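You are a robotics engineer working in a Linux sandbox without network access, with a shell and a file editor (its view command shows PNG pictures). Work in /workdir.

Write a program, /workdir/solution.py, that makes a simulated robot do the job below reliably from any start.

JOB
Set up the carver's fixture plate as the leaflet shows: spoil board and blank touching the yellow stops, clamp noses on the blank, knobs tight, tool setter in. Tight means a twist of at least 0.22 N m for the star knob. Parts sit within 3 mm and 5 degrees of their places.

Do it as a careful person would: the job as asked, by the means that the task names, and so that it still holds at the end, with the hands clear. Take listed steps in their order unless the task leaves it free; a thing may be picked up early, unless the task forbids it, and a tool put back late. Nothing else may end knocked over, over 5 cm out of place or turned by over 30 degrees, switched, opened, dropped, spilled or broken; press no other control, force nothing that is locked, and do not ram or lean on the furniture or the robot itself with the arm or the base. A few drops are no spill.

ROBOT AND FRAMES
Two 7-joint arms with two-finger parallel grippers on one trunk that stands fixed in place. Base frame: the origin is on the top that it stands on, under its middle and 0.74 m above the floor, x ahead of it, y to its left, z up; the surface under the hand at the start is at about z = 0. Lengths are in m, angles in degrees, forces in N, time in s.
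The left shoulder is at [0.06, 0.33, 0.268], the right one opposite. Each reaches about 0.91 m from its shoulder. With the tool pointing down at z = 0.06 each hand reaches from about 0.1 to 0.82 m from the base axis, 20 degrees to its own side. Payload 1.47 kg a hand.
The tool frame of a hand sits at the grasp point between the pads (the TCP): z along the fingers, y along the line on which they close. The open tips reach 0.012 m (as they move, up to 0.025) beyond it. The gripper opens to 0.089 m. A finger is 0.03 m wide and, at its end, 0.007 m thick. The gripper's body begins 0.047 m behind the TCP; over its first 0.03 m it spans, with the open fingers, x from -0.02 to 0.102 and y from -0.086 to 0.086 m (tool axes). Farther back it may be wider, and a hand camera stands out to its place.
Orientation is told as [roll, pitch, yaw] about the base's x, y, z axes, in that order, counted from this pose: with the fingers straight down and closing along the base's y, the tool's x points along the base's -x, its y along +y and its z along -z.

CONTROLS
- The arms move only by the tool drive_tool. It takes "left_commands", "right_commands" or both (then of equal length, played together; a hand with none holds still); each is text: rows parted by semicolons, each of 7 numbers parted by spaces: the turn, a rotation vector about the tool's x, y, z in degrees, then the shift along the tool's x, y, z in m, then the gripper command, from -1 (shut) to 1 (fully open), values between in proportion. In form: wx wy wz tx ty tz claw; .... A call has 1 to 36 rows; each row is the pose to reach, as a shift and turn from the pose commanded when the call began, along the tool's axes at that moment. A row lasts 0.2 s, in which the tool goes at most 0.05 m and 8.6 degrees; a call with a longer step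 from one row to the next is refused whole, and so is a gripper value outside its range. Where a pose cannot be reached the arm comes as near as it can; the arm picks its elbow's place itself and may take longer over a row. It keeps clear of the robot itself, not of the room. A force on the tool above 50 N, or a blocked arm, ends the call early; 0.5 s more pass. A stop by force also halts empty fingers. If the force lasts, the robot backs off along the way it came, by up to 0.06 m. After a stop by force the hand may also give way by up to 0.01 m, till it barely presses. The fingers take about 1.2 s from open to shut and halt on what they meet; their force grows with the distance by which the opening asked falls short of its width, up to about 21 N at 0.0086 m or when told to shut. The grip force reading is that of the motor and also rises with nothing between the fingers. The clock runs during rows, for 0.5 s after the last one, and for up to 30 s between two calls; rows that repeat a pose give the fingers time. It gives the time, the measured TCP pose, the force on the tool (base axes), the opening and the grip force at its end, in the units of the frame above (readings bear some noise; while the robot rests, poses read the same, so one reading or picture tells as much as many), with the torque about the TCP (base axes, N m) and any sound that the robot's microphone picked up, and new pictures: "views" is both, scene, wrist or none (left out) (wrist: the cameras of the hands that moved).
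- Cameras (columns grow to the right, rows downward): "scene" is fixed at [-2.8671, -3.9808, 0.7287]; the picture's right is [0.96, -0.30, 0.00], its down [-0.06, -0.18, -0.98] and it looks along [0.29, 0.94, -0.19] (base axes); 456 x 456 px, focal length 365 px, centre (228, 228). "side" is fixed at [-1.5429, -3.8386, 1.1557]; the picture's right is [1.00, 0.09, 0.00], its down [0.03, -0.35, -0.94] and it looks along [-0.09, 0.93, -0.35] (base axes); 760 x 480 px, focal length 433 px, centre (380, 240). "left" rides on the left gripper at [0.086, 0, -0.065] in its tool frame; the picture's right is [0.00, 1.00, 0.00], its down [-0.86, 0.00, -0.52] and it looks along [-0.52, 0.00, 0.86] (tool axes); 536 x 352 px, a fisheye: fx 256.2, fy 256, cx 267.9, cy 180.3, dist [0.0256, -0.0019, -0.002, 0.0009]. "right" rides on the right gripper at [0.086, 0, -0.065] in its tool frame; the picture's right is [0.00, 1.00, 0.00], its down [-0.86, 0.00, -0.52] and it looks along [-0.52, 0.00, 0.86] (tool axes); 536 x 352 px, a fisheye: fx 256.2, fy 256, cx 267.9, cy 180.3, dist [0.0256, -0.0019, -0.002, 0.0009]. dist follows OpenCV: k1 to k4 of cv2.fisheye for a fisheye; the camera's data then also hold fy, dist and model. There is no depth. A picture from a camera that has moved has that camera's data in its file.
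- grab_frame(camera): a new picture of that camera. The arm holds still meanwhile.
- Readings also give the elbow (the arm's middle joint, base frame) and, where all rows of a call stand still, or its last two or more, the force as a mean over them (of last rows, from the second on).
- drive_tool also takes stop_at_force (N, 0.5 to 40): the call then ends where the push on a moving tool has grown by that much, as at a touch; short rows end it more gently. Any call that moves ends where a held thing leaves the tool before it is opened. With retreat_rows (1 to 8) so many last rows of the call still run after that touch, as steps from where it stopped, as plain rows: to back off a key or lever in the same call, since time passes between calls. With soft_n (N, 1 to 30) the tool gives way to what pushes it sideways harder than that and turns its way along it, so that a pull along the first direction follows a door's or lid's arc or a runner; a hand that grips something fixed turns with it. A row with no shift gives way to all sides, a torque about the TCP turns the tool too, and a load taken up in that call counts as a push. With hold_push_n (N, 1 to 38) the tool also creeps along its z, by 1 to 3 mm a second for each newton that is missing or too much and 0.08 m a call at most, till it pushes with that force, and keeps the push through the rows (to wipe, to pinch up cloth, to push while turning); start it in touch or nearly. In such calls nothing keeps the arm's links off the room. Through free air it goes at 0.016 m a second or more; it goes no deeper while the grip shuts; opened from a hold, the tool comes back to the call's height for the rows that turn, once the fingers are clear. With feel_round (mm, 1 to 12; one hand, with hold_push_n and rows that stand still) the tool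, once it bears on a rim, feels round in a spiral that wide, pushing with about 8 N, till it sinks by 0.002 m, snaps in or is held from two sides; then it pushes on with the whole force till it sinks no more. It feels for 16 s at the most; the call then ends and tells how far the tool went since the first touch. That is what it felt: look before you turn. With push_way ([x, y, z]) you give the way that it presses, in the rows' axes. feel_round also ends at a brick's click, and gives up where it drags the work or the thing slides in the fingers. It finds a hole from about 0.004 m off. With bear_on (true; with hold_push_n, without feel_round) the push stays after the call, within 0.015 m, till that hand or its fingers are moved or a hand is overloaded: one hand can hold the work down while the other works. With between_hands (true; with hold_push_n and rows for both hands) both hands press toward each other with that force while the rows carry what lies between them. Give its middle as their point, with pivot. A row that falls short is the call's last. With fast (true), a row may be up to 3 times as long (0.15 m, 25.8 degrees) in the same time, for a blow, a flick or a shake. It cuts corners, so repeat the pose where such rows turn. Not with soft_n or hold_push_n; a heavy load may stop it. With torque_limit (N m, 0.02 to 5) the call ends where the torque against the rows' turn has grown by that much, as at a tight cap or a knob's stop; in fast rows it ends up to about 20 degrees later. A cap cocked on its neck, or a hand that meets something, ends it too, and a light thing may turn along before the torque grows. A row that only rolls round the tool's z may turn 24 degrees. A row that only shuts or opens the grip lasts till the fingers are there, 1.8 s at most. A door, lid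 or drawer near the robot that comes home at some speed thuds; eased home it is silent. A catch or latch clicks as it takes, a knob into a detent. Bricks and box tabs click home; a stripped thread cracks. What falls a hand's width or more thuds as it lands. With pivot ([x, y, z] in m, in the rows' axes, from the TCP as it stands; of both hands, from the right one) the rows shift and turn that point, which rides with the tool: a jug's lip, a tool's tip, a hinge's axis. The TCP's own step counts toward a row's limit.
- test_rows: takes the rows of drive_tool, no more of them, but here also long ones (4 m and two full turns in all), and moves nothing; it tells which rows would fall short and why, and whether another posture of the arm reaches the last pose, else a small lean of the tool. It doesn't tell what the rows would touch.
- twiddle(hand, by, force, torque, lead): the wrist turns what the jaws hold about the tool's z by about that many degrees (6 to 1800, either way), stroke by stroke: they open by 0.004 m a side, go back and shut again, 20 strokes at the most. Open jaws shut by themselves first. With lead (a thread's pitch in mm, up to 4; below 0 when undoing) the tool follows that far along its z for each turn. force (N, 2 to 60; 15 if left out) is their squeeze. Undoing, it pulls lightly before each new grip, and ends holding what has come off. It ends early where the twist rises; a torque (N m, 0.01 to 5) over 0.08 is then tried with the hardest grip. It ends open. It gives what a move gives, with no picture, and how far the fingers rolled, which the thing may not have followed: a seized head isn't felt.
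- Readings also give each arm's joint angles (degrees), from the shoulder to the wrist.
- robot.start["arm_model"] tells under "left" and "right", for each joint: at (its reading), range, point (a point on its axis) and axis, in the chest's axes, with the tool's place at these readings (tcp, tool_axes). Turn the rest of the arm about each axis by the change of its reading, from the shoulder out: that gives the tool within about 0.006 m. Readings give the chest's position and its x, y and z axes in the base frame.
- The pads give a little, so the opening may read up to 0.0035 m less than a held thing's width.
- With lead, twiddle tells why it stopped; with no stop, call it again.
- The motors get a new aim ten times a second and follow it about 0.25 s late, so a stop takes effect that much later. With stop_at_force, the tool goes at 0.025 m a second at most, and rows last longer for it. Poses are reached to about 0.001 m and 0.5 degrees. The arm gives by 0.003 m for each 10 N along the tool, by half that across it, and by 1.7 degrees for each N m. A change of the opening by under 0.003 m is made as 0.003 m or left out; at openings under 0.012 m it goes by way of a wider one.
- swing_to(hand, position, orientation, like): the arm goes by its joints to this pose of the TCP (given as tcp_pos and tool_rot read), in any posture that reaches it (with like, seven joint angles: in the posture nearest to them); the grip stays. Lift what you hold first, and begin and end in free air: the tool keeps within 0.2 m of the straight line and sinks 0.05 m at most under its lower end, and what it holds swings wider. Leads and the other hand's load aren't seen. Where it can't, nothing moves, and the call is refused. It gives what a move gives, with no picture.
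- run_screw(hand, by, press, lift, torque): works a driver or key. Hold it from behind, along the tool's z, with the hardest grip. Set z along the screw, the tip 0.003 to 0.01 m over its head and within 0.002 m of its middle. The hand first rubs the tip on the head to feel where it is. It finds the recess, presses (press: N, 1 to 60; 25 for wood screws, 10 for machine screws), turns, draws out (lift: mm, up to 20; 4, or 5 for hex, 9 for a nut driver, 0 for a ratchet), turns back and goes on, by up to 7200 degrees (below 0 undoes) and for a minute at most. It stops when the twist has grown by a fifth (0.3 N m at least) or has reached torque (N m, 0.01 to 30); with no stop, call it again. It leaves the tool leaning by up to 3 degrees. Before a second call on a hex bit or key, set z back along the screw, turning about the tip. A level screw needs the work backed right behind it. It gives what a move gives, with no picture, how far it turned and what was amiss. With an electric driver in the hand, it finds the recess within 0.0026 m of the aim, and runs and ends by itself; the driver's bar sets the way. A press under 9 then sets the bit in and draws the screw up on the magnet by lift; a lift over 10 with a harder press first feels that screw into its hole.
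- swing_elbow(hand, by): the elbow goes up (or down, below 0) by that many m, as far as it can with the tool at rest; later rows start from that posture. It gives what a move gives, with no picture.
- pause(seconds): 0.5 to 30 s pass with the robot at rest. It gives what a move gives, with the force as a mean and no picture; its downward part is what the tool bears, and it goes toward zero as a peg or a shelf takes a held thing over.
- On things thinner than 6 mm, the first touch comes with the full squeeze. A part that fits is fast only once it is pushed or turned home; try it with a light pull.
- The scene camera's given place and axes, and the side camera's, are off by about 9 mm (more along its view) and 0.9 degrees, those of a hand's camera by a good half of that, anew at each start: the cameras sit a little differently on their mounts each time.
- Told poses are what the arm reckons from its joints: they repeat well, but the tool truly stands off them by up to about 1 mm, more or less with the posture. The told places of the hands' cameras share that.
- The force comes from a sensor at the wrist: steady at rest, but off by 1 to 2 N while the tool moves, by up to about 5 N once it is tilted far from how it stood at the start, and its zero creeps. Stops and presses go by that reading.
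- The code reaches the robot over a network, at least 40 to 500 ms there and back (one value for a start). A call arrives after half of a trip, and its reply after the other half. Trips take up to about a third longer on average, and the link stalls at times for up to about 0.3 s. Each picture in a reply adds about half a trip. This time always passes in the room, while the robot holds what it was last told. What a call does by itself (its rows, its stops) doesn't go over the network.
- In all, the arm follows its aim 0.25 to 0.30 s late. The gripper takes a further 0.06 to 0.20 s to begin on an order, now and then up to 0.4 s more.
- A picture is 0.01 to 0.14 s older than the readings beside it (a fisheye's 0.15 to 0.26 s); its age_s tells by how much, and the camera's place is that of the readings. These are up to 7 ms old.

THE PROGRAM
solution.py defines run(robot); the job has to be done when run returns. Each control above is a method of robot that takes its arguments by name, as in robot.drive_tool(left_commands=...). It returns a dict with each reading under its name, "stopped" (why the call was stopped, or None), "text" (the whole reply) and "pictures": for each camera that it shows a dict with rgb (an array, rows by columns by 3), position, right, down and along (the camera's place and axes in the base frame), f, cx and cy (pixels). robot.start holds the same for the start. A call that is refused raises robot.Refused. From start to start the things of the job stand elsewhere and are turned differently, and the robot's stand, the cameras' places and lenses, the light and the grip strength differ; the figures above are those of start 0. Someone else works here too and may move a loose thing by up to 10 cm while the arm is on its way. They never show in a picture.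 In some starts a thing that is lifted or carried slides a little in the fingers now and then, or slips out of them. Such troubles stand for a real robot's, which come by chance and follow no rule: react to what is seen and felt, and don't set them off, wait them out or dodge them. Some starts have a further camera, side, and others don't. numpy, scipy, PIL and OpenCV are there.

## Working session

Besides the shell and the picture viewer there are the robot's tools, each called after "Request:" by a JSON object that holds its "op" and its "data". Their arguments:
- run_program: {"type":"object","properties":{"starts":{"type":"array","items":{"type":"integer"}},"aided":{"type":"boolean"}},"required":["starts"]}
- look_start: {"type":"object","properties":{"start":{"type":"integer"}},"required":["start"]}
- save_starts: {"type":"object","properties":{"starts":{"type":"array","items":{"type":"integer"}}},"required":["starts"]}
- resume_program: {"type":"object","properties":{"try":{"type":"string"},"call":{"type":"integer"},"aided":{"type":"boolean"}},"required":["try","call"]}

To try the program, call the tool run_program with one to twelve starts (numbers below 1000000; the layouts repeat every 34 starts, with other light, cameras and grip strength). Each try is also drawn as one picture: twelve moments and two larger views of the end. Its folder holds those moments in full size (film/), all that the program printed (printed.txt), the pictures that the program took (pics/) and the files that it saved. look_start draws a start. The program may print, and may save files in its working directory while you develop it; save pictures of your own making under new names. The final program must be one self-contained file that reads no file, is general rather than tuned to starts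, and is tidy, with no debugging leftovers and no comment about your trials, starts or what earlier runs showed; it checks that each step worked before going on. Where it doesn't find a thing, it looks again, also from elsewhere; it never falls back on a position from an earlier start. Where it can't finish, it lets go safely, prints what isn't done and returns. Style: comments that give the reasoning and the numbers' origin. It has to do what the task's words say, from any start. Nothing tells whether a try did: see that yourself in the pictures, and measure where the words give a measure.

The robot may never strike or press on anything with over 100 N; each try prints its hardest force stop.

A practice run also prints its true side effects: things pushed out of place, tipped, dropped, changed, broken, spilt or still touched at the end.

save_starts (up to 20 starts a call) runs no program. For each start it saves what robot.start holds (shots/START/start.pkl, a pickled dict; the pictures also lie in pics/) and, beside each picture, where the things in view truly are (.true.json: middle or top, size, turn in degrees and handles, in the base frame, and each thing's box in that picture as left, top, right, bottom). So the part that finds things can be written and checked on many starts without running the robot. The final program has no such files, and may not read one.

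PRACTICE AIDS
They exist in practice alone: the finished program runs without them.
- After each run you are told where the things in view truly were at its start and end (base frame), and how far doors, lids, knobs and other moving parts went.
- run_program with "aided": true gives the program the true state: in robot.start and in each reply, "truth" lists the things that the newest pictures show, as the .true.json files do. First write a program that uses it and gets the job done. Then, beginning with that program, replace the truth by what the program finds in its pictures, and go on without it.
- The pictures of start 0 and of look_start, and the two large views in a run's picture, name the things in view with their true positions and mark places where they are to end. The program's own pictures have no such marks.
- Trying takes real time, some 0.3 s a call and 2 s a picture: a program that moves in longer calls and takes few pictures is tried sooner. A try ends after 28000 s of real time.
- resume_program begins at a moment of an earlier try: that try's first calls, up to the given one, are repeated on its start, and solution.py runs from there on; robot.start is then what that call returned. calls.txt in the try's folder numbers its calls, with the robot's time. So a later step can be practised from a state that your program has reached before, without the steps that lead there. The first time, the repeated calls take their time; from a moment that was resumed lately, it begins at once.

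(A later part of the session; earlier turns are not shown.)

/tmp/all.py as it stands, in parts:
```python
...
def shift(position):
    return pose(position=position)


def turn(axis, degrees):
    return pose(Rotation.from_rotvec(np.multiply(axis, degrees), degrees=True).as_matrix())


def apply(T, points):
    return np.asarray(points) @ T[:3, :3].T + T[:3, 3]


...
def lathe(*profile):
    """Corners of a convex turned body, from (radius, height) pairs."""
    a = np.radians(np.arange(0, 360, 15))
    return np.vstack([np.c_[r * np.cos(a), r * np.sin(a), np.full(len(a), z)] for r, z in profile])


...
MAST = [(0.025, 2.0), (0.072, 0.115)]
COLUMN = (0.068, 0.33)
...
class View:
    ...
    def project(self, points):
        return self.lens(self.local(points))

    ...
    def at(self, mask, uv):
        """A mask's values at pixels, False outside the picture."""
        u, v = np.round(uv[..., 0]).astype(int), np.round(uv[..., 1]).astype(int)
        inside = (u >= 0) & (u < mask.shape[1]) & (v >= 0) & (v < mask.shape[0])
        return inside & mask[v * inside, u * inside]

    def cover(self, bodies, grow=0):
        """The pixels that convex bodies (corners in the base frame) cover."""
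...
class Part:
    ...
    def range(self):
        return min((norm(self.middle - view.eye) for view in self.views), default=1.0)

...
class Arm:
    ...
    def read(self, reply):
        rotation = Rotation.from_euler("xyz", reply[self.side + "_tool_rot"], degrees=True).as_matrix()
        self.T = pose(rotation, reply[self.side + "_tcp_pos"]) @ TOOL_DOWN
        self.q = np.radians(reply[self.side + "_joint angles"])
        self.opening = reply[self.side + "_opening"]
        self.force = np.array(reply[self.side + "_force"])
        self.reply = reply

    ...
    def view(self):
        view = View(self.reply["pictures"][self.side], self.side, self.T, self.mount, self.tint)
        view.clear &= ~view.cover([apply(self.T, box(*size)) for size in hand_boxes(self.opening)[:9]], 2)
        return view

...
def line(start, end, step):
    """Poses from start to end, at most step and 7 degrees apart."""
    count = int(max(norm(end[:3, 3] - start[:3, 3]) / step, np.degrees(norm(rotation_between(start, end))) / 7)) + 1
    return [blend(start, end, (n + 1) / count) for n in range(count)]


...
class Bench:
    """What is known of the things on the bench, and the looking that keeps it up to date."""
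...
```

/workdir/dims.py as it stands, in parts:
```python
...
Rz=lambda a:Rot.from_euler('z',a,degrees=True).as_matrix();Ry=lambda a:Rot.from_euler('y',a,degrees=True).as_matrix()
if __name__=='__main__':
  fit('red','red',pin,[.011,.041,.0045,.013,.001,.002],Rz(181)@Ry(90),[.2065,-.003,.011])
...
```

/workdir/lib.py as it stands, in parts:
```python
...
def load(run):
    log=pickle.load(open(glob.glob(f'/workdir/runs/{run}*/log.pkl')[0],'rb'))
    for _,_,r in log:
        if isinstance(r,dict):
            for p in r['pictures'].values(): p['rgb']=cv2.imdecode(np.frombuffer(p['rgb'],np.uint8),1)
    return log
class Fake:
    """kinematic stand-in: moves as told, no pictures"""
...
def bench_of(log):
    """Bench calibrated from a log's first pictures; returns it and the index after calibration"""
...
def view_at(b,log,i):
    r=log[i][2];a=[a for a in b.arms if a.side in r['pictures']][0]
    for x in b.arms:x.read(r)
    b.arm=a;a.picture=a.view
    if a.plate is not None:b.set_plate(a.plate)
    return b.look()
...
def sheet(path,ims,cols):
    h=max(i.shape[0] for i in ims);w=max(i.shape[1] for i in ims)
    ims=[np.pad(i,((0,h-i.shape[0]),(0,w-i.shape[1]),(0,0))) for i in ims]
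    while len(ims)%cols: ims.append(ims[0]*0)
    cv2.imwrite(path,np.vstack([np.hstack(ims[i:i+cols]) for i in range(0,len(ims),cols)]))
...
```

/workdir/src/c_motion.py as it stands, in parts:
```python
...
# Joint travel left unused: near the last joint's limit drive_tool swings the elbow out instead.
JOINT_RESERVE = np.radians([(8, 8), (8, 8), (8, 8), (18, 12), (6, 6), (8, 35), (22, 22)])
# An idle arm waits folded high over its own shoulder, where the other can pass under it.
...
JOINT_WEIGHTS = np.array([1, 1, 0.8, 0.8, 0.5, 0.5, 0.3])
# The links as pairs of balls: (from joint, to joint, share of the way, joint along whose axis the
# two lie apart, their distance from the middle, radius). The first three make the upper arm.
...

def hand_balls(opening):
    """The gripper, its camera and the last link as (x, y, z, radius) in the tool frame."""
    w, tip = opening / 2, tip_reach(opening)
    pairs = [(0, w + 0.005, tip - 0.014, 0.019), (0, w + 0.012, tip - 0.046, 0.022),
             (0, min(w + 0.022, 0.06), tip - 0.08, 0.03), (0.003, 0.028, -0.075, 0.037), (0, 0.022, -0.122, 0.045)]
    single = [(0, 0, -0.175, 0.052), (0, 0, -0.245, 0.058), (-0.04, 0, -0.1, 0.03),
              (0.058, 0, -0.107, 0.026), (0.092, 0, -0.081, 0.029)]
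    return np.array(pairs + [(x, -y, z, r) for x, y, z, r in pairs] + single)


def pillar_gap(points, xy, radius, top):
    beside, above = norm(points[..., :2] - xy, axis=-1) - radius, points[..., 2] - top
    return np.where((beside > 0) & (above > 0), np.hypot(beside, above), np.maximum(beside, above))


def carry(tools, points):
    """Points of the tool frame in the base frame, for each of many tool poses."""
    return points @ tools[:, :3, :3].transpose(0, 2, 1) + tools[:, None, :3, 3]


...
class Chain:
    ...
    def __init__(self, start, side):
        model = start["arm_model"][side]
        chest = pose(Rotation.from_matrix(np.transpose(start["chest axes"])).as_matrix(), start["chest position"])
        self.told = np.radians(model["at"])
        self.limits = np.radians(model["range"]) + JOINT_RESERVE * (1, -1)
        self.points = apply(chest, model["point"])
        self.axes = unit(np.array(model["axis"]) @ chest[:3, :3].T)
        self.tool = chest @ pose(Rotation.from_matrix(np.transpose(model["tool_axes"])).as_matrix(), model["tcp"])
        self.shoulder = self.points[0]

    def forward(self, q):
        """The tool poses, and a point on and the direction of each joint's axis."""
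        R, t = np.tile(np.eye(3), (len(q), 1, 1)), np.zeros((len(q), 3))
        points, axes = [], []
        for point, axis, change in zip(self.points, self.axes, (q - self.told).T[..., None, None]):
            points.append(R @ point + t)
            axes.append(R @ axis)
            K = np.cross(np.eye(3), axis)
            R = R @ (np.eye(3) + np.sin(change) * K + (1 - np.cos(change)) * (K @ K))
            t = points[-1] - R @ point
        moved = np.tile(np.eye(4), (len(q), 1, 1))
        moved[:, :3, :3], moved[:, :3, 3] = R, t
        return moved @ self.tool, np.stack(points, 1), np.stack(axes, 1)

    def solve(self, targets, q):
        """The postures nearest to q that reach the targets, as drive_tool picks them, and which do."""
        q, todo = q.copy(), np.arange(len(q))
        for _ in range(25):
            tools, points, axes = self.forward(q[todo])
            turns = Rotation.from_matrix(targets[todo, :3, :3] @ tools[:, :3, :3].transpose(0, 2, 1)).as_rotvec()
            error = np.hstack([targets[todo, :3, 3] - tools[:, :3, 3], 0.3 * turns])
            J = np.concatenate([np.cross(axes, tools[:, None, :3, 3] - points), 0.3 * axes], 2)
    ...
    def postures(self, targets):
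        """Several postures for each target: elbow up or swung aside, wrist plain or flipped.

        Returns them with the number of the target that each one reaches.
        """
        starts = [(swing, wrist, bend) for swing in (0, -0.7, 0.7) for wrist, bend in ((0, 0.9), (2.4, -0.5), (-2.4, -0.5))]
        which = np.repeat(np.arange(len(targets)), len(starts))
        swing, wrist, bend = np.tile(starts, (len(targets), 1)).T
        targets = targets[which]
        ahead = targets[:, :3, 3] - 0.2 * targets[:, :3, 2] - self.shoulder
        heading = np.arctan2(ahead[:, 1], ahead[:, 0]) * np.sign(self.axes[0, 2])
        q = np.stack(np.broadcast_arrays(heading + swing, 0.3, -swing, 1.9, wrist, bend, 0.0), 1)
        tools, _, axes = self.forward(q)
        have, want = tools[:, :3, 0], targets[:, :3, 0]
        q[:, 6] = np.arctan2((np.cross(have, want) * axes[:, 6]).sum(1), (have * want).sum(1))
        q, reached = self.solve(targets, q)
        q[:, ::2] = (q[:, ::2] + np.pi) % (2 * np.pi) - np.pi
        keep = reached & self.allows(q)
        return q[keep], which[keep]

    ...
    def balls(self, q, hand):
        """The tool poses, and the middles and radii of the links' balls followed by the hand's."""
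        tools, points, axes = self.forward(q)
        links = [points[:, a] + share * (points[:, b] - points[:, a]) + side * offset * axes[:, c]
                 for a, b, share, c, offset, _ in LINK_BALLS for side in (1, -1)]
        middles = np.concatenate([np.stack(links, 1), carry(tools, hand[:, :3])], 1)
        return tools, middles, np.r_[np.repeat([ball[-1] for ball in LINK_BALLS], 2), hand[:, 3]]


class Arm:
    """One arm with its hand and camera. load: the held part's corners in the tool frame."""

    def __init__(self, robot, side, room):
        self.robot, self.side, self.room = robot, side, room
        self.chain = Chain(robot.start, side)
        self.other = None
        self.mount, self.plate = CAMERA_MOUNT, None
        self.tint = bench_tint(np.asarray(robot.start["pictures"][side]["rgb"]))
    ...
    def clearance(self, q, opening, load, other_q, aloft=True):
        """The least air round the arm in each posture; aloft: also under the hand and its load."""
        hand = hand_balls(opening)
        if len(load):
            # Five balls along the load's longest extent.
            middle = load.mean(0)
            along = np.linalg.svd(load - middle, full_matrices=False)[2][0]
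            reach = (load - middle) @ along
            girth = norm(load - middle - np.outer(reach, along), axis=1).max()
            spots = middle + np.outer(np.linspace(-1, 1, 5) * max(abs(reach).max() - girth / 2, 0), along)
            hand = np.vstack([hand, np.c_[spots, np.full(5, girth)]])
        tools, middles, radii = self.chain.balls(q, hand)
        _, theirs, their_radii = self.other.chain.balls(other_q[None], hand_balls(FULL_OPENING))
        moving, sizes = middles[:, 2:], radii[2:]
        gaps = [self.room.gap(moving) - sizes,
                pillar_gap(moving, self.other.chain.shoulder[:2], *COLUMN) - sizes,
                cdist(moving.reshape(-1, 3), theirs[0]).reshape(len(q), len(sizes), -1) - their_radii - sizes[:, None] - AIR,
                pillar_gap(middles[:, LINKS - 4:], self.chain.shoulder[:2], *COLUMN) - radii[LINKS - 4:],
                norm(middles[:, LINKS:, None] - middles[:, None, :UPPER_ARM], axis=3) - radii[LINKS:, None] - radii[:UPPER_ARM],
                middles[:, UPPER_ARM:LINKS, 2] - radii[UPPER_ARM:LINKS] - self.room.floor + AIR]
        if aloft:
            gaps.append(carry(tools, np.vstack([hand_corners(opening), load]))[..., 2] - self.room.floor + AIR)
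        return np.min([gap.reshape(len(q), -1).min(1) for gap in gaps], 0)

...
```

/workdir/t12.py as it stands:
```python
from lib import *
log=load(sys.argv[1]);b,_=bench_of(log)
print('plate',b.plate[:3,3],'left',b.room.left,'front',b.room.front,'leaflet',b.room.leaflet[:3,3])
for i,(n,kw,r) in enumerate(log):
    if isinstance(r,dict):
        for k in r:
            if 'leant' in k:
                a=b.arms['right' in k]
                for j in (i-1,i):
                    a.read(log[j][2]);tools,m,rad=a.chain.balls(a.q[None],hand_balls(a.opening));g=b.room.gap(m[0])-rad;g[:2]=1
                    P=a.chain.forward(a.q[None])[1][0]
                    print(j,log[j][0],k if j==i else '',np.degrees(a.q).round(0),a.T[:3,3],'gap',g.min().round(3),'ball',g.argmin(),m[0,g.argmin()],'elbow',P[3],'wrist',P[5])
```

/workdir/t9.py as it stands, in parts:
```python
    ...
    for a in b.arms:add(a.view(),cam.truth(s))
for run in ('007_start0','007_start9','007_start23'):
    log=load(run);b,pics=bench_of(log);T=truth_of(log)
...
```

View /workdir/v/a.png

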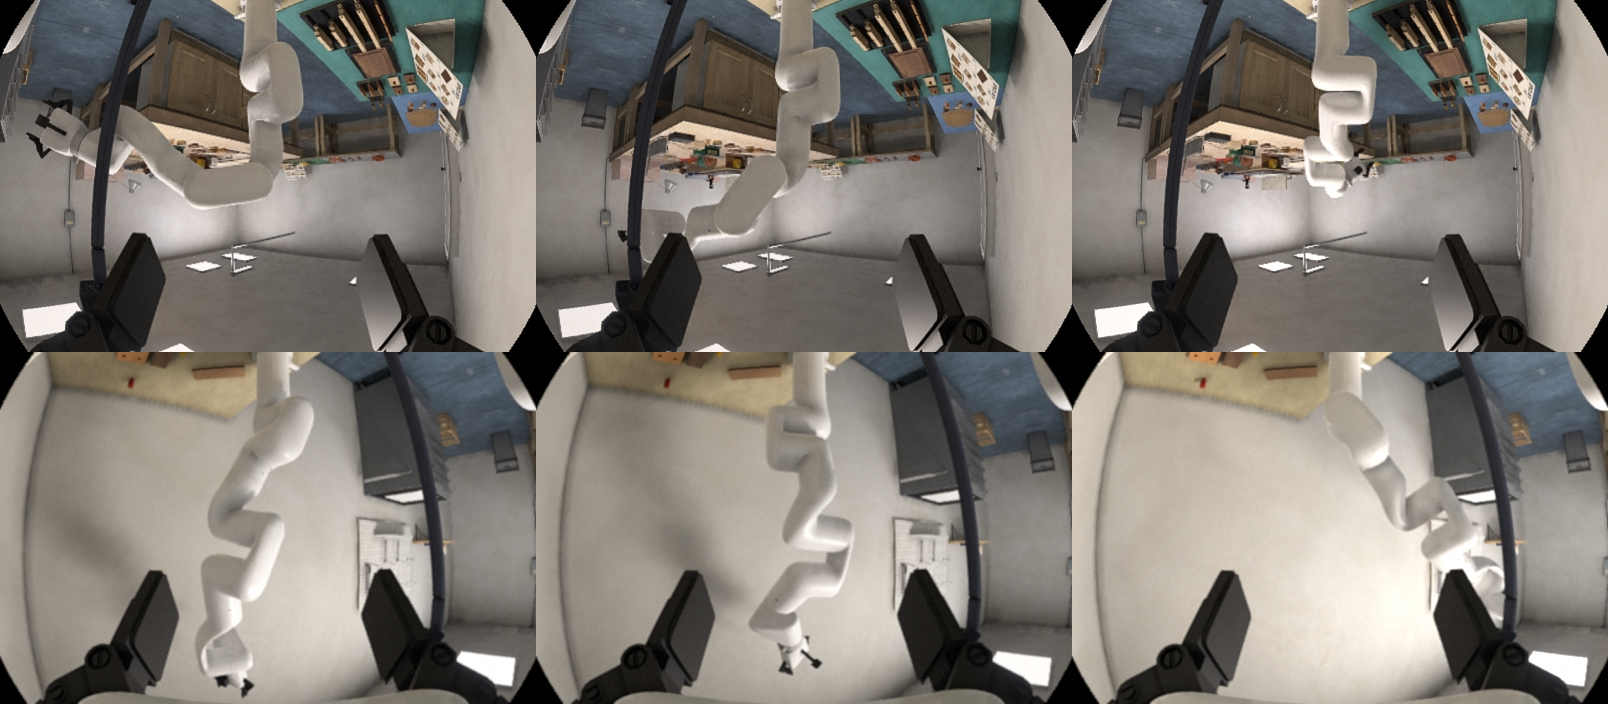

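```bash
cd /workdir && cat > carve.py <<'EOF'
from lib import *
log=load('009');b=Bench(Fake(log[0][2]))
import re
for l in open('runs/009_start2/printed.txt'):
    m=re.match(r'\[\d+\] mount (\w+) (.*)',l)
    if m:b.arms[m[1]=='right'].mount=np.array(eval(m[2]))
def frames(c,q):
    """pose of each link (after joint k) relative to the zero posture"""
    def acc(q):
        T=np.eye(4);out=[]
        for p,a,d in zip(c.points,c.axes,q-c.told):
            T=T@shift(p)@turn(a,np.degrees(d))@shift(-p);out.append(T)
        return out
    return [A@inv(B)@shift(c.shoulder) for A,B in zip(acc(q),acc(np.zeros(7)))]
def views(cam):
    V=[]
    for i,(n,kw,r) in enumerate(log):
        if i>21 and isinstance(r,dict) and cam.side in r['pictures']:
            for a in b.arms:a.read(r)
            v=cam.view();v.q=cam.other.q.copy();V.append(v)
    return V
if __name__=='__main__':
  for cam in b.arms:
    V=views(cam);sub=cam.other
    L=np.array([np.log(cv2.GaussianBlur(v.rgb.astype(np.float32),(0,0),.7)+8) for v in V]);bg=np.median(L,0)
    for _ in range(2):
        L-=np.median((L-bg).reshape(len(L),-1,3),1)[:,None,None];bg=np.median(L,0)
    D=abs(L-bg).max(3)
    for v,d in zip(V,D):
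        v.empty=(cv2.blur(d,(3,3))<.045);v.clear&=~v.cover([lathe((.035,0),(.035,1.2))],2)
    ims=[]
    cen={0:(0,0),1:(0,.08),2:(.02,.24),3:(0,.39),4:(-.02,.58),5:(-.06,.66)}
    out={}
    for k,(cx,cz) in cen.items():
        g=np.arange(-.16,.161,.004);P=np.stack(np.meshgrid(g+cx,g,g+cz,indexing='ij'),-1).reshape(-1,3)
        e=np.zeros(len(P));n=np.zeros(len(P))
        for v in V:
            uv=v.project(apply(frames(sub.chain,v.q)[k],P));ok=v.at(v.clear,uv);n+=ok;e+=ok&v.at(v.empty,uv)
        f=(e/np.maximum(n,1)).reshape(len(g),len(g),len(g));out[k]=(cx,cz,g,f)
        for ax,name in((1,'x-z'),(0,'y-z')):
            im=cv2.resize((np.clip(f.min(ax)/.4,0,1)*255).astype(np.uint8).T[::-1],None,fx=3.3,fy=3.3);im=cv2.cvtColor(im,8)
            for t in np.arange(-.3,.9,.05):
                u=int((t-(cx if ax==1 else 0)+.162)/.004*3.3);w=int((cz+.162-t)/.004*3.3)
                cv2.line(im,(u,0),(u,300),(0,0,255) if abs(t)<1e-6 else (200,120,0));cv2.line(im,(0,w),(300,w),(200,120,0));cv2.putText(im,f'{t:.2f}',(0,w),0,.35,(0,120,0))
            cv2.putText(im,f'{sub.side} L{k+1} {name}',(60,12),0,.45,(0,0,255));ims.append(im)
    pickle.dump(out,open(f'carve_{sub.side}.pkl','wb'))
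    sheet(f'v/c_{sub.side}.png',ims[::2]+ims[1::2],6)
  cv2.imwrite('v/a.png',np.vstack([cv2.imread(f'v/c_{s}.png') for s in('right','left')]))
EOF
time python3 carve.py
```

```text
real	0m22.283s
user	0m37.760s
sys	0m1.323s
```

View /workdir/v/a.png

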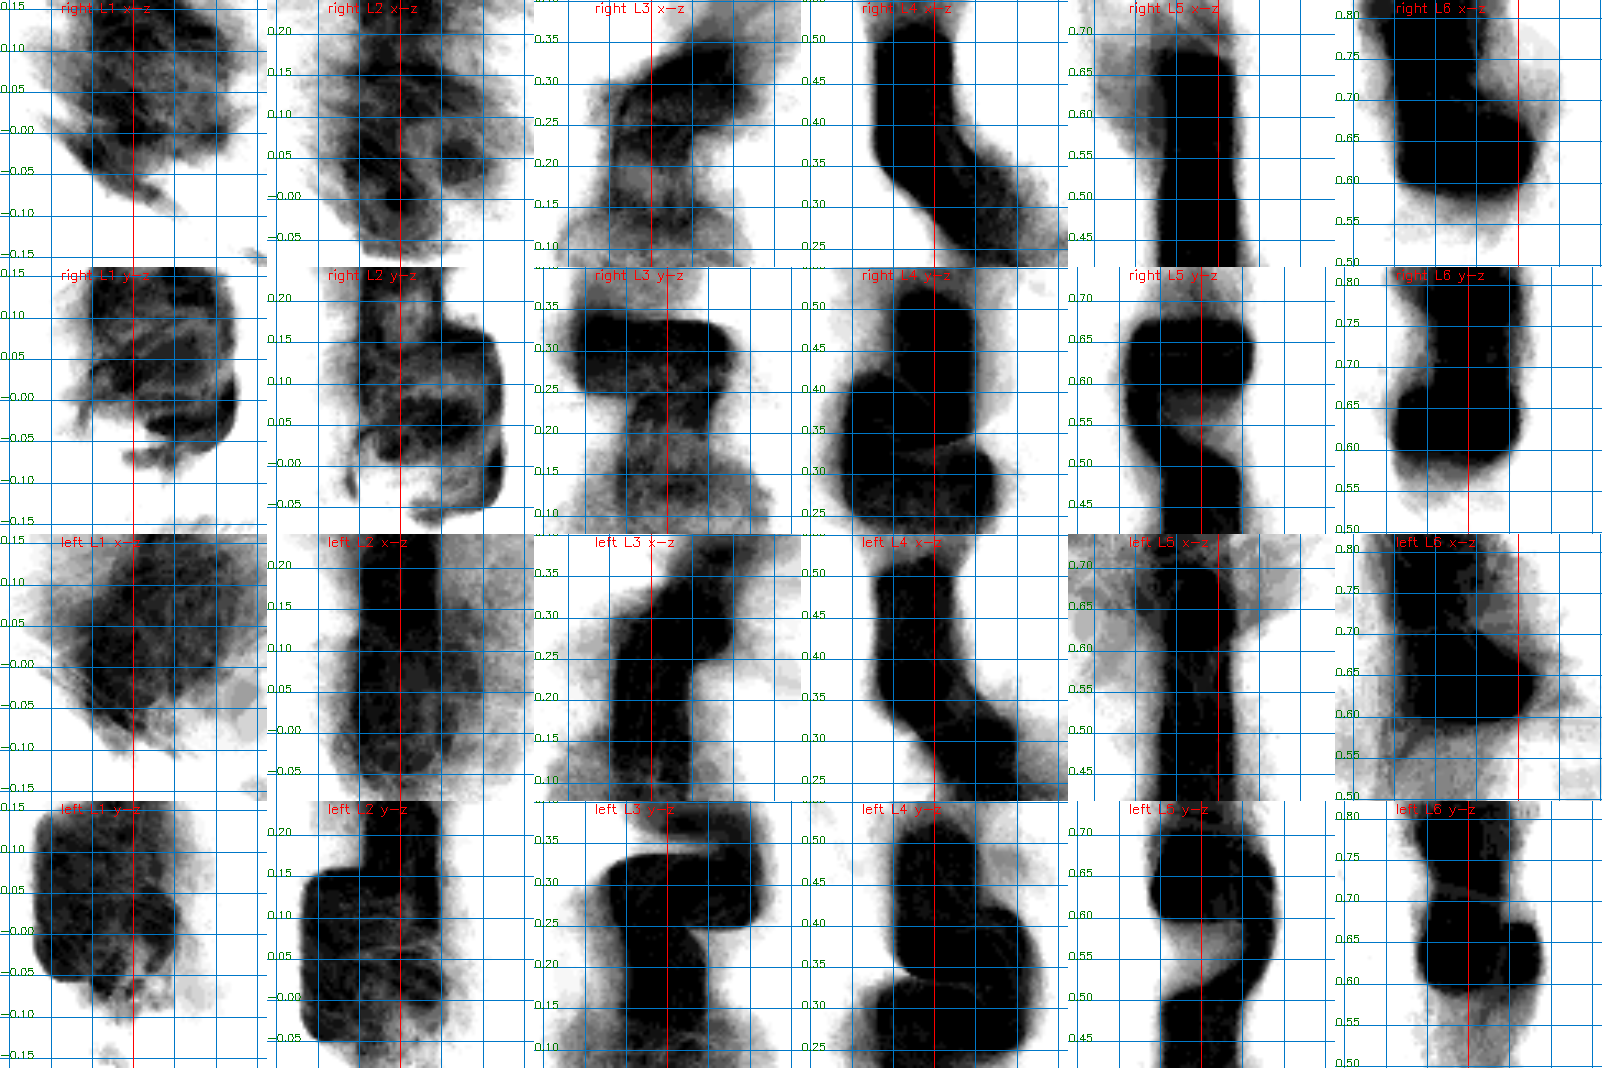

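```bash
cd /workdir && python3 - <<'EOF'
import re
p='src/c_motion.py';s=open(p).read()
a=s.index('# The links as pairs of balls');b=s.index('def hand_balls')
s=s[:a]+'''# The right arm's links as balls, sized from the other hand's pictures; the left is its mirror image.
# Each is (joint that carries it, x, y, z from the shoulder with all joints at zero, radius).
LINK_BALLS = np.array([
    (0, 0, 0, 0, 0.066), (1, 0, 0.073, 0, 0.062), (1, 0, 0.073, 0.06, 0.06), (1, 0, 0.071, 0.113, 0.06),
    (1, 0, 0, 0.13, 0.057), (2, 0, 0, 0.19, 0.056), (2, 0.005, 0.012, 0.255, 0.057), (2, 0.052, 0.035, 0.293, 0.057),
    (3, 0.052, -0.02, 0.293, 0.056), (3, 0.052, -0.075, 0.293, 0.059), (3, 0.014, -0.075, 0.335, 0.058),
    (3, -0.025, -0.063, 0.375, 0.058), (3, -0.025, 0, 0.385, 0.056), (3, -0.025, 0, 0.44, 0.056),
    (4, -0.025, 0, 0.49, 0.055), (4, -0.025, -0.035, 0.54, 0.048), (4, -0.025, -0.054, 0.59, 0.047),
    (4, -0.025, -0.048, 0.637, 0.052), (5, -0.025, 0.016, 0.636, 0.054), (5, -0.065, 0, 0.636, 0.052)])
# Where the groups end in that list: the shoulder, the upper arm, the forearm and the wrist.
SHOULDER, UPPER_ARM, FOREARM, LINKS = 2, 8, 15, 20


'''+s[b:]
s=s.replace('''        self.shoulder = self.points[0]

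    def forward(self, q):
        """The tool poses, and a point on and the direction of each joint's axis."""
        R, t = np.tile(np.eye(3), (len(q), 1, 1)), np.zeros((len(q), 3))
        points, axes = [], []
        for point, axis, change in zip(self.points, self.axes, (q - self.told).T[..., None, None]):
            points.append(R @ point + t)
            axes.append(R @ axis)
            K = np.cross(np.eye(3), axis)
            R = R @ (np.eye(3) + np.sin(change) * K + (1 - np.cos(change)) * (K @ K))
            t = points[-1] - R @ point
        moved = np.tile(np.eye(4), (len(q), 1, 1))
        moved[:, :3, :3], moved[:, :3, 3] = R, t
        return moved @ self.tool, np.stack(points, 1), np.stack(axes, 1)
''','''        self.shoulder = self.points[0]
        self.handed = np.sign(self.axes[0, 2])
        self.carriers = LINK_BALLS[:, 0].astype(int)
        upright = self.shoulder + LINK_BALLS[:, 1:4] * (1, self.handed, 1)
        self.middles = apply_each(inv(self.moves(np.zeros((1, 7)))[0, self.carriers]), upright)

    def moves(self, q):
        """How each link has moved from the posture for which the model was told."""
        K = np.cross(np.eye(3), self.axes[:, None])
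        change = (q - self.told)[..., None, None]
        moves = np.tile(np.eye(4), (len(q), 7, 1, 1))
        moves[..., :3, :3] += np.sin(change) * K + (1 - np.cos(change)) * (K @ K)
        moves[..., :3, 3] = self.points - apply_each(moves, self.points)
        for joint in range(1, 7):
            moves[:, joint] = moves[:, joint - 1] @ moves[:, joint]
        return moves

    def forward(self, q):
        """The tool poses, and a point on and the direction of each joint's axis."""
        moves = self.moves(q)
        points = apply_each(moves, self.points)
        return moves[:, 6] @ self.tool, points, apply_each(moves, self.points + self.axes) - points
''')
s=s.replace("* np.sign(self.axes[0, 2])\n        q = np.stack","* self.handed\n        q = np.stack")
a=s.index('        tools, points, axes = self.forward(q)\n        links');b=s.index('class Arm')
s=s[:a]+'''        moves = self.moves(q)
        tools = moves[:, 6] @ self.tool
        middles = np.concatenate([apply_each(moves[:, self.carriers], self.middles), carry(tools, hand[:, :3])], 1)
        return tools, middles, np.r_[LINK_BALLS[:, 4], hand[:, 3]]


'''+s[b:]
s=s.replace('''def carry(tools''','''def apply_each(poses, points):
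    return (poses[..., :3, :3] @ points[..., None])[..., 0] + poses[..., :3, 3]


def carry(tools''')
s=s.replace("middles[:, 2:], radii[2:]","middles[:, SHOULDER:], radii[SHOULDER:]")
s=s.replace("pillar_gap(middles[:, LINKS - 4:], self.chain.shoulder[:2], *COLUMN) - radii[LINKS - 4:]","pillar_gap(middles[:, FOREARM:], self.chain.shoulder[:2], *COLUMN) - radii[FOREARM:]")
s=s.replace("norm(middles[:, LINKS:, None] - middles[:, None, :UPPER_ARM], axis=3) - radii[LINKS:, None] - radii[:UPPER_ARM]","norm(middles[:, FOREARM:, None] - middles[:, None, :UPPER_ARM], axis=3) - radii[FOREARM:, None] - radii[:UPPER_ARM]")
s=s.replace("(18, 12)","(35, 6)")
open(p,'w').write(s)
EOF
python3 t12.py 008 | cut -c1-170; cat > t14.py <<'EOF'
from carve import *
ims=[]
for cam in b.arms:
    V=views(cam);sub=cam.other
    for v in V[3:33:8]:
        im=cv2.resize(v.rgb[...,::-1].copy(),None,fx=1.5,fy=1.5);_,m,r=sub.chain.balls(v.q[None],hand_balls(.089))
        M=v.cover([lathe(*[(rr*np.cos(a),rr*np.sin(a)) for a in np.linspace(-1.5,1.5,11)])+mm for mm,rr in zip(m[0],r)]+[lathe((COLUMN[0],0),COLUMN)+(*sub.chain.shoulder[:2],0)]+[lathe((r_,0),(r_,min(t,1.1))) for r_,t in MAST])
        c,_=cv2.findContours(cv2.resize(M.astype(np.uint8),None,fx=1.5,fy=1.5),cv2.RETR_LIST,1);cv2.drawContours(im,c,-1,(255,0,255),1)
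        ims.append(im[::-1,::-1][:,150:650])
sheet('v/a.png',ims,4)
EOF
python3 t14.py
```

```text
plate [ 0.3335 -0.1007  0.018 ] left 0.5043011692314723 front 0.7534777171460858 leaflet [ 0.527  -0.1673  0.    ]
179 swing_to  [ -0. -30.   0.  70.   0. 125.   0.] [0.2574 0.3286 0.6411] gap 0.041 ball 9 [-0.0411  0.4046  0.5486] elbow [-0.0406  0.3295  0.5481] wrist [0.1202 0.3291 
180 swing_to the left forearm leant on something, up to 14 N [ 42. -27.  -0. 160.  -1.  47.  -4.] [0.2795 0.1376 0.1289] gap -0.0 ball 9 [0.0442 0.4453 0.5524] elbow [-0.
180 swing_to  [ 42. -27.  -0. 160.  -1.  47.  -4.] [0.2795 0.1376 0.1289] gap -0.0 ball 9 [0.0442 0.4453 0.5524] elbow [-0.0056  0.3892  0.5523] wrist [0.2218 0.1881 0.37
181 drive_tool the left forearm leant on something, up to 15 N [ 42. -27.  -1. 160.  -1.  47.  -4.] [0.2806 0.1378 0.1299] gap 0.0 ball 9 [0.0446 0.4451 0.5525] elbow [-0
181 drive_tool  [ 42. -27.  -1. 160.  -1.  47.  -4.] [0.2806 0.1378 0.1299] gap 0.0 ball 9 [0.0446 0.4451 0.5525] elbow [-0.0052  0.3889  0.5524] wrist [0.2227 0.1879 0.3
182 drive_tool the left forearm leant on something, up to 6 N [ 42. -27.  -1. 160.  -1.  47.  -4.] [0.2806 0.1378 0.1299] gap 0.0 ball 9 [0.0446 0.4451 0.5525] elbow [-0.
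182 drive_tool  [ 42. -27.  -1. 160.  -1.  47.  -4.] [0.2806 0.1378 0.1299] gap 0.0 ball 9 [0.0446 0.4451 0.5525] elbow [-0.0052  0.3889  0.5524] wrist [0.2227 0.1879 0.3
183 swing_to the left forearm leant on something, up to 31 N [ 42. -27.  -1. 160.  -1.  47.  -5.] [0.2809 0.138  0.1301] gap 0.0 ball 9 [0.0446 0.4453 0.5524] elbow [-0.0
183 swing_to  [ 42. -27.  -1. 160.  -1.  47.  -5.] [0.2809 0.138  0.1301] gap 0.0 ball 9 [0.0446 0.4453 0.5524] elbow [-0.0051  0.389   0.5524] wrist [0.223  0.1882 0.376
184 drive_tool the left forearm leant on something, up to 31 N [ 42. -12.  -1. 164.  -0.  28.  -6.] [0.2803 0.1386 0.0517] gap 0.05 ball 9 [0.1012 0.3949 0.5655] elbow [0
187 drive_tool  [ 42. -14.  -1. 164.  -0.  30.  -5.] [0.28   0.1383 0.0596] gap 0.045 ball 9 [0.0942 0.4007 0.565 ] elbow [0.0446 0.3444 0.5649] wrist [0.2236 0.1878 0.30
188 drive_tool the left forearm leant on something, up to 26 N [ 37. -28.   4. 161.   3.  47.  -7.] [0.2793 0.1384 0.1283] gap 0.008 ball 9 [0.0346 0.4377 0.5547] elbow [
188 drive_tool  [ 37. -28.   4. 161.   3.  47.  -7.] [0.2793 0.1384 0.1283] gap 0.008 ball 9 [0.0346 0.4377 0.5547] elbow [-0.0147  0.3812  0.5516] wrist [0.2188 0.1874 0
189 drive_tool the left forearm leant on something, up to 22 N [ 37. -30.   4. 159.   3.  52.  -8.] [0.278  0.1383 0.1487] gap -0.0 ball 9 [0.0243 0.4453 0.5506] elbow [-
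189 drive_tool  [ 37. -30.   4. 159.   3.  52.  -8.] [0.278  0.1383 0.1487] gap -0.0 ball 9 [0.0243 0.4453 0.5506] elbow [-0.025   0.3888  0.5472] wrist [0.2183 0.1862 0.
190 swing_to the left forearm leant on something, up to 32 N [ -2. -23.  -0. 154.   0.  50.  -2.] [0.3803 0.34   0.1498] gap 0.041 ball 10 [0.0462 0.4051 0.5601] elbow [-
```

View /workdir/v/a.png

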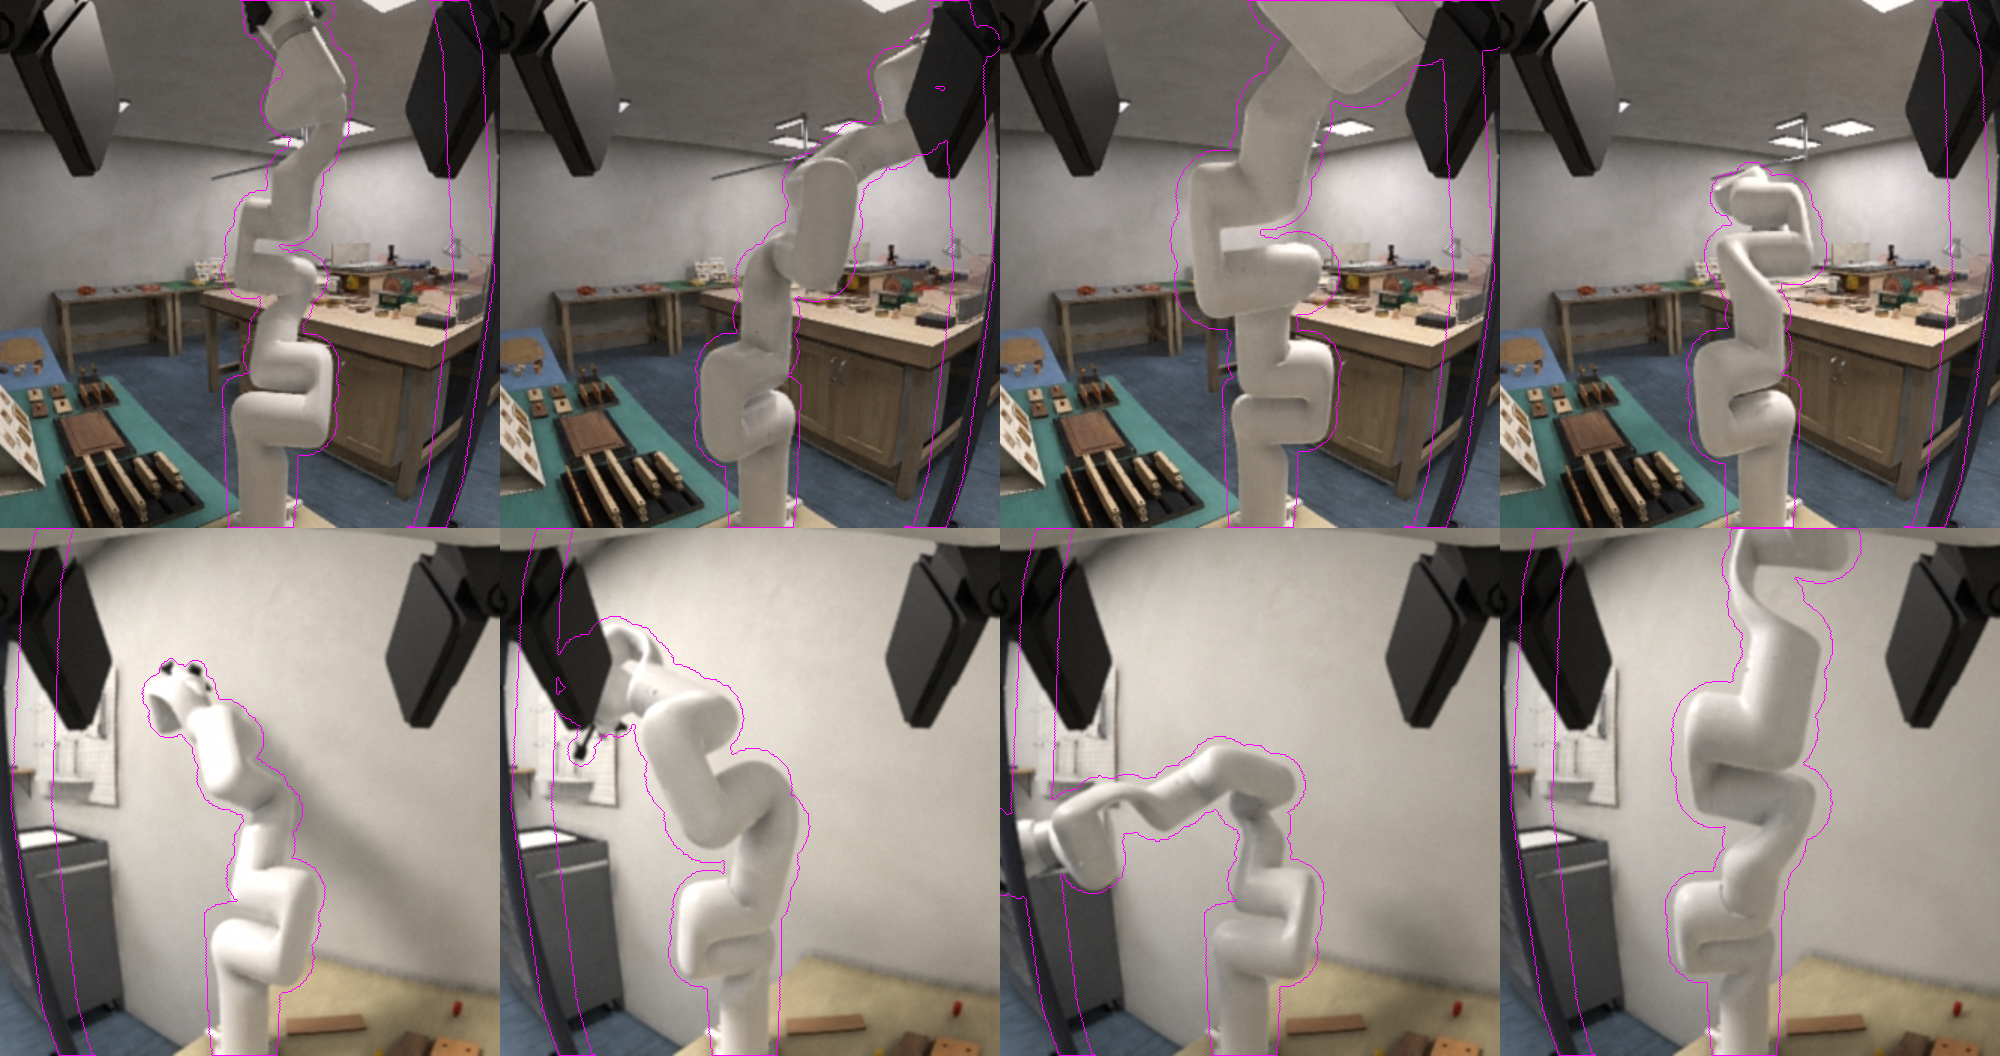

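```bash
cd /workdir && cat > t15.py <<'EOF'
from carve import *
VL,VR=[views(c) for c in b.arms]
ims=[]
for V in (VL,VR):
    v=V[0];im=np.median([x.rgb for x in V],0).astype(np.uint8)[...,::-1].copy();im=cv2.resize((255*(im/255)**.6).astype(np.uint8),None,fx=2,fy=2)
    for x in(-.1,-.05,0,.05):
        uv=v.project(np.array([[x,0,z] for z in np.arange(0,1.2,.05)]))*2
        for k,u in enumerate(uv):cv2.circle(im,tuple(u.astype(int)),2,(0,0,255) if x==0 else (0,255,0),-1)
    for z in np.arange(.2,1.2,.2):
        u=v.project(np.array([0.05,0,z]))*2;cv2.putText(im,f'{z:.1f}',tuple(u.astype(int)),0,.5,(255,0,0),1,bottomLeftOrigin=True)
    ims.append(im[::-1,::-1])
sheet('v/a.png',ims,2)
EOF
python3 t15.py
```

```text
(no output)
```

View /workdir/v/a.png

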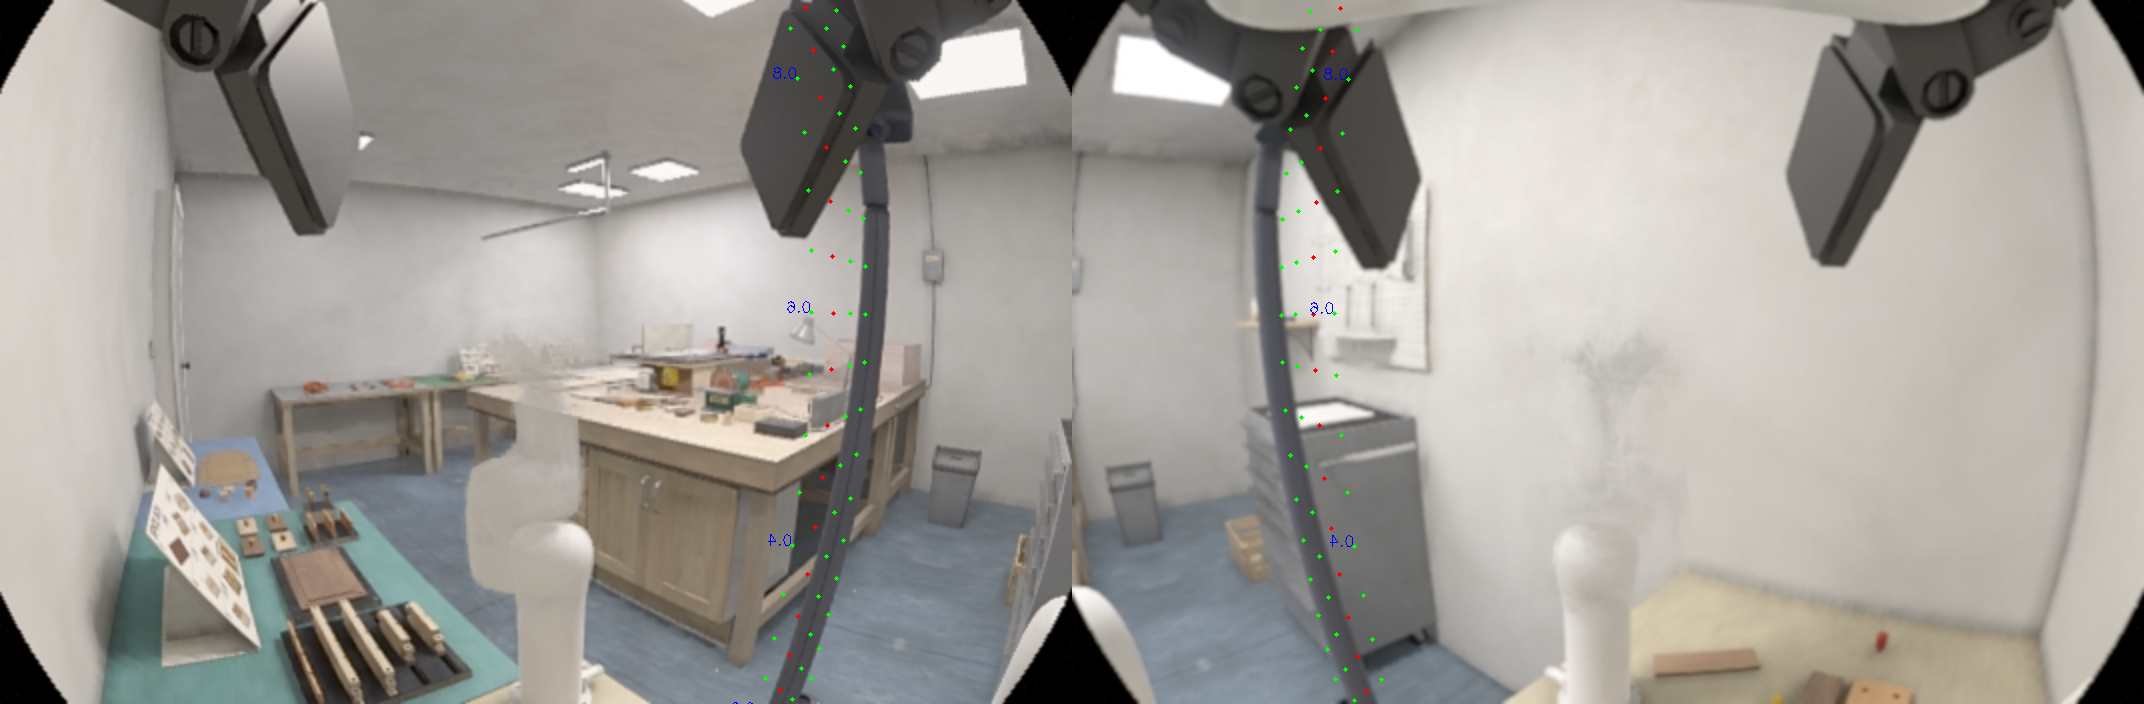

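```bash
cd /workdir && cat > t16.py <<'EOF'
from lib import *
ims=[]
for run in('008','007_start9','007_start23'):
    log=load(run);b,pics=bench_of(log)
    for i in pics:
        v=view_at(b,log,i);c=v.project(np.array([0,0,.06]));d=norm(v.eye-[0,0,.06])
        if 60<c[0]<476 and 50<c[1]<300 and d<.42:
            r=.13/d*256;sc=250/r;M=np.array([[-sc,0,250+sc*c[0]],[0,-sc,250+sc*c[1]]]);im=cv2.warpAffine((255*(v.rgb[...,::-1]/255)**.6).astype(np.uint8),M,(500,500),flags=2)
            for rad,z,col in((.05,0,(0,255,0)),(.072,0,(255,0,255)),(.03,.05,(0,255,255)),(.03,.1,(0,0,255)),(.072,.115,(255,0,255))):
                for u in v.project(lathe((rad,z))):cv2.circle(im,tuple((M@[*u,1]).astype(int)),1,col,-1)
            for u in v.project(np.outer(np.linspace(0,.1,30),X)):cv2.circle(im,tuple((M@[*u,1]).astype(int)),1,(255,0,0),-1)
            cv2.putText(im,str(v.eye.round(2)),(3,15),0,.5,(0,0,255));ims.append((d,im))
print(len(ims));ims.sort(key=lambda x:x[0]);sheet('v/a.png',[i for _,i in ims[:8]],4)
EOF
python3 t16.py
```

```text
6
```

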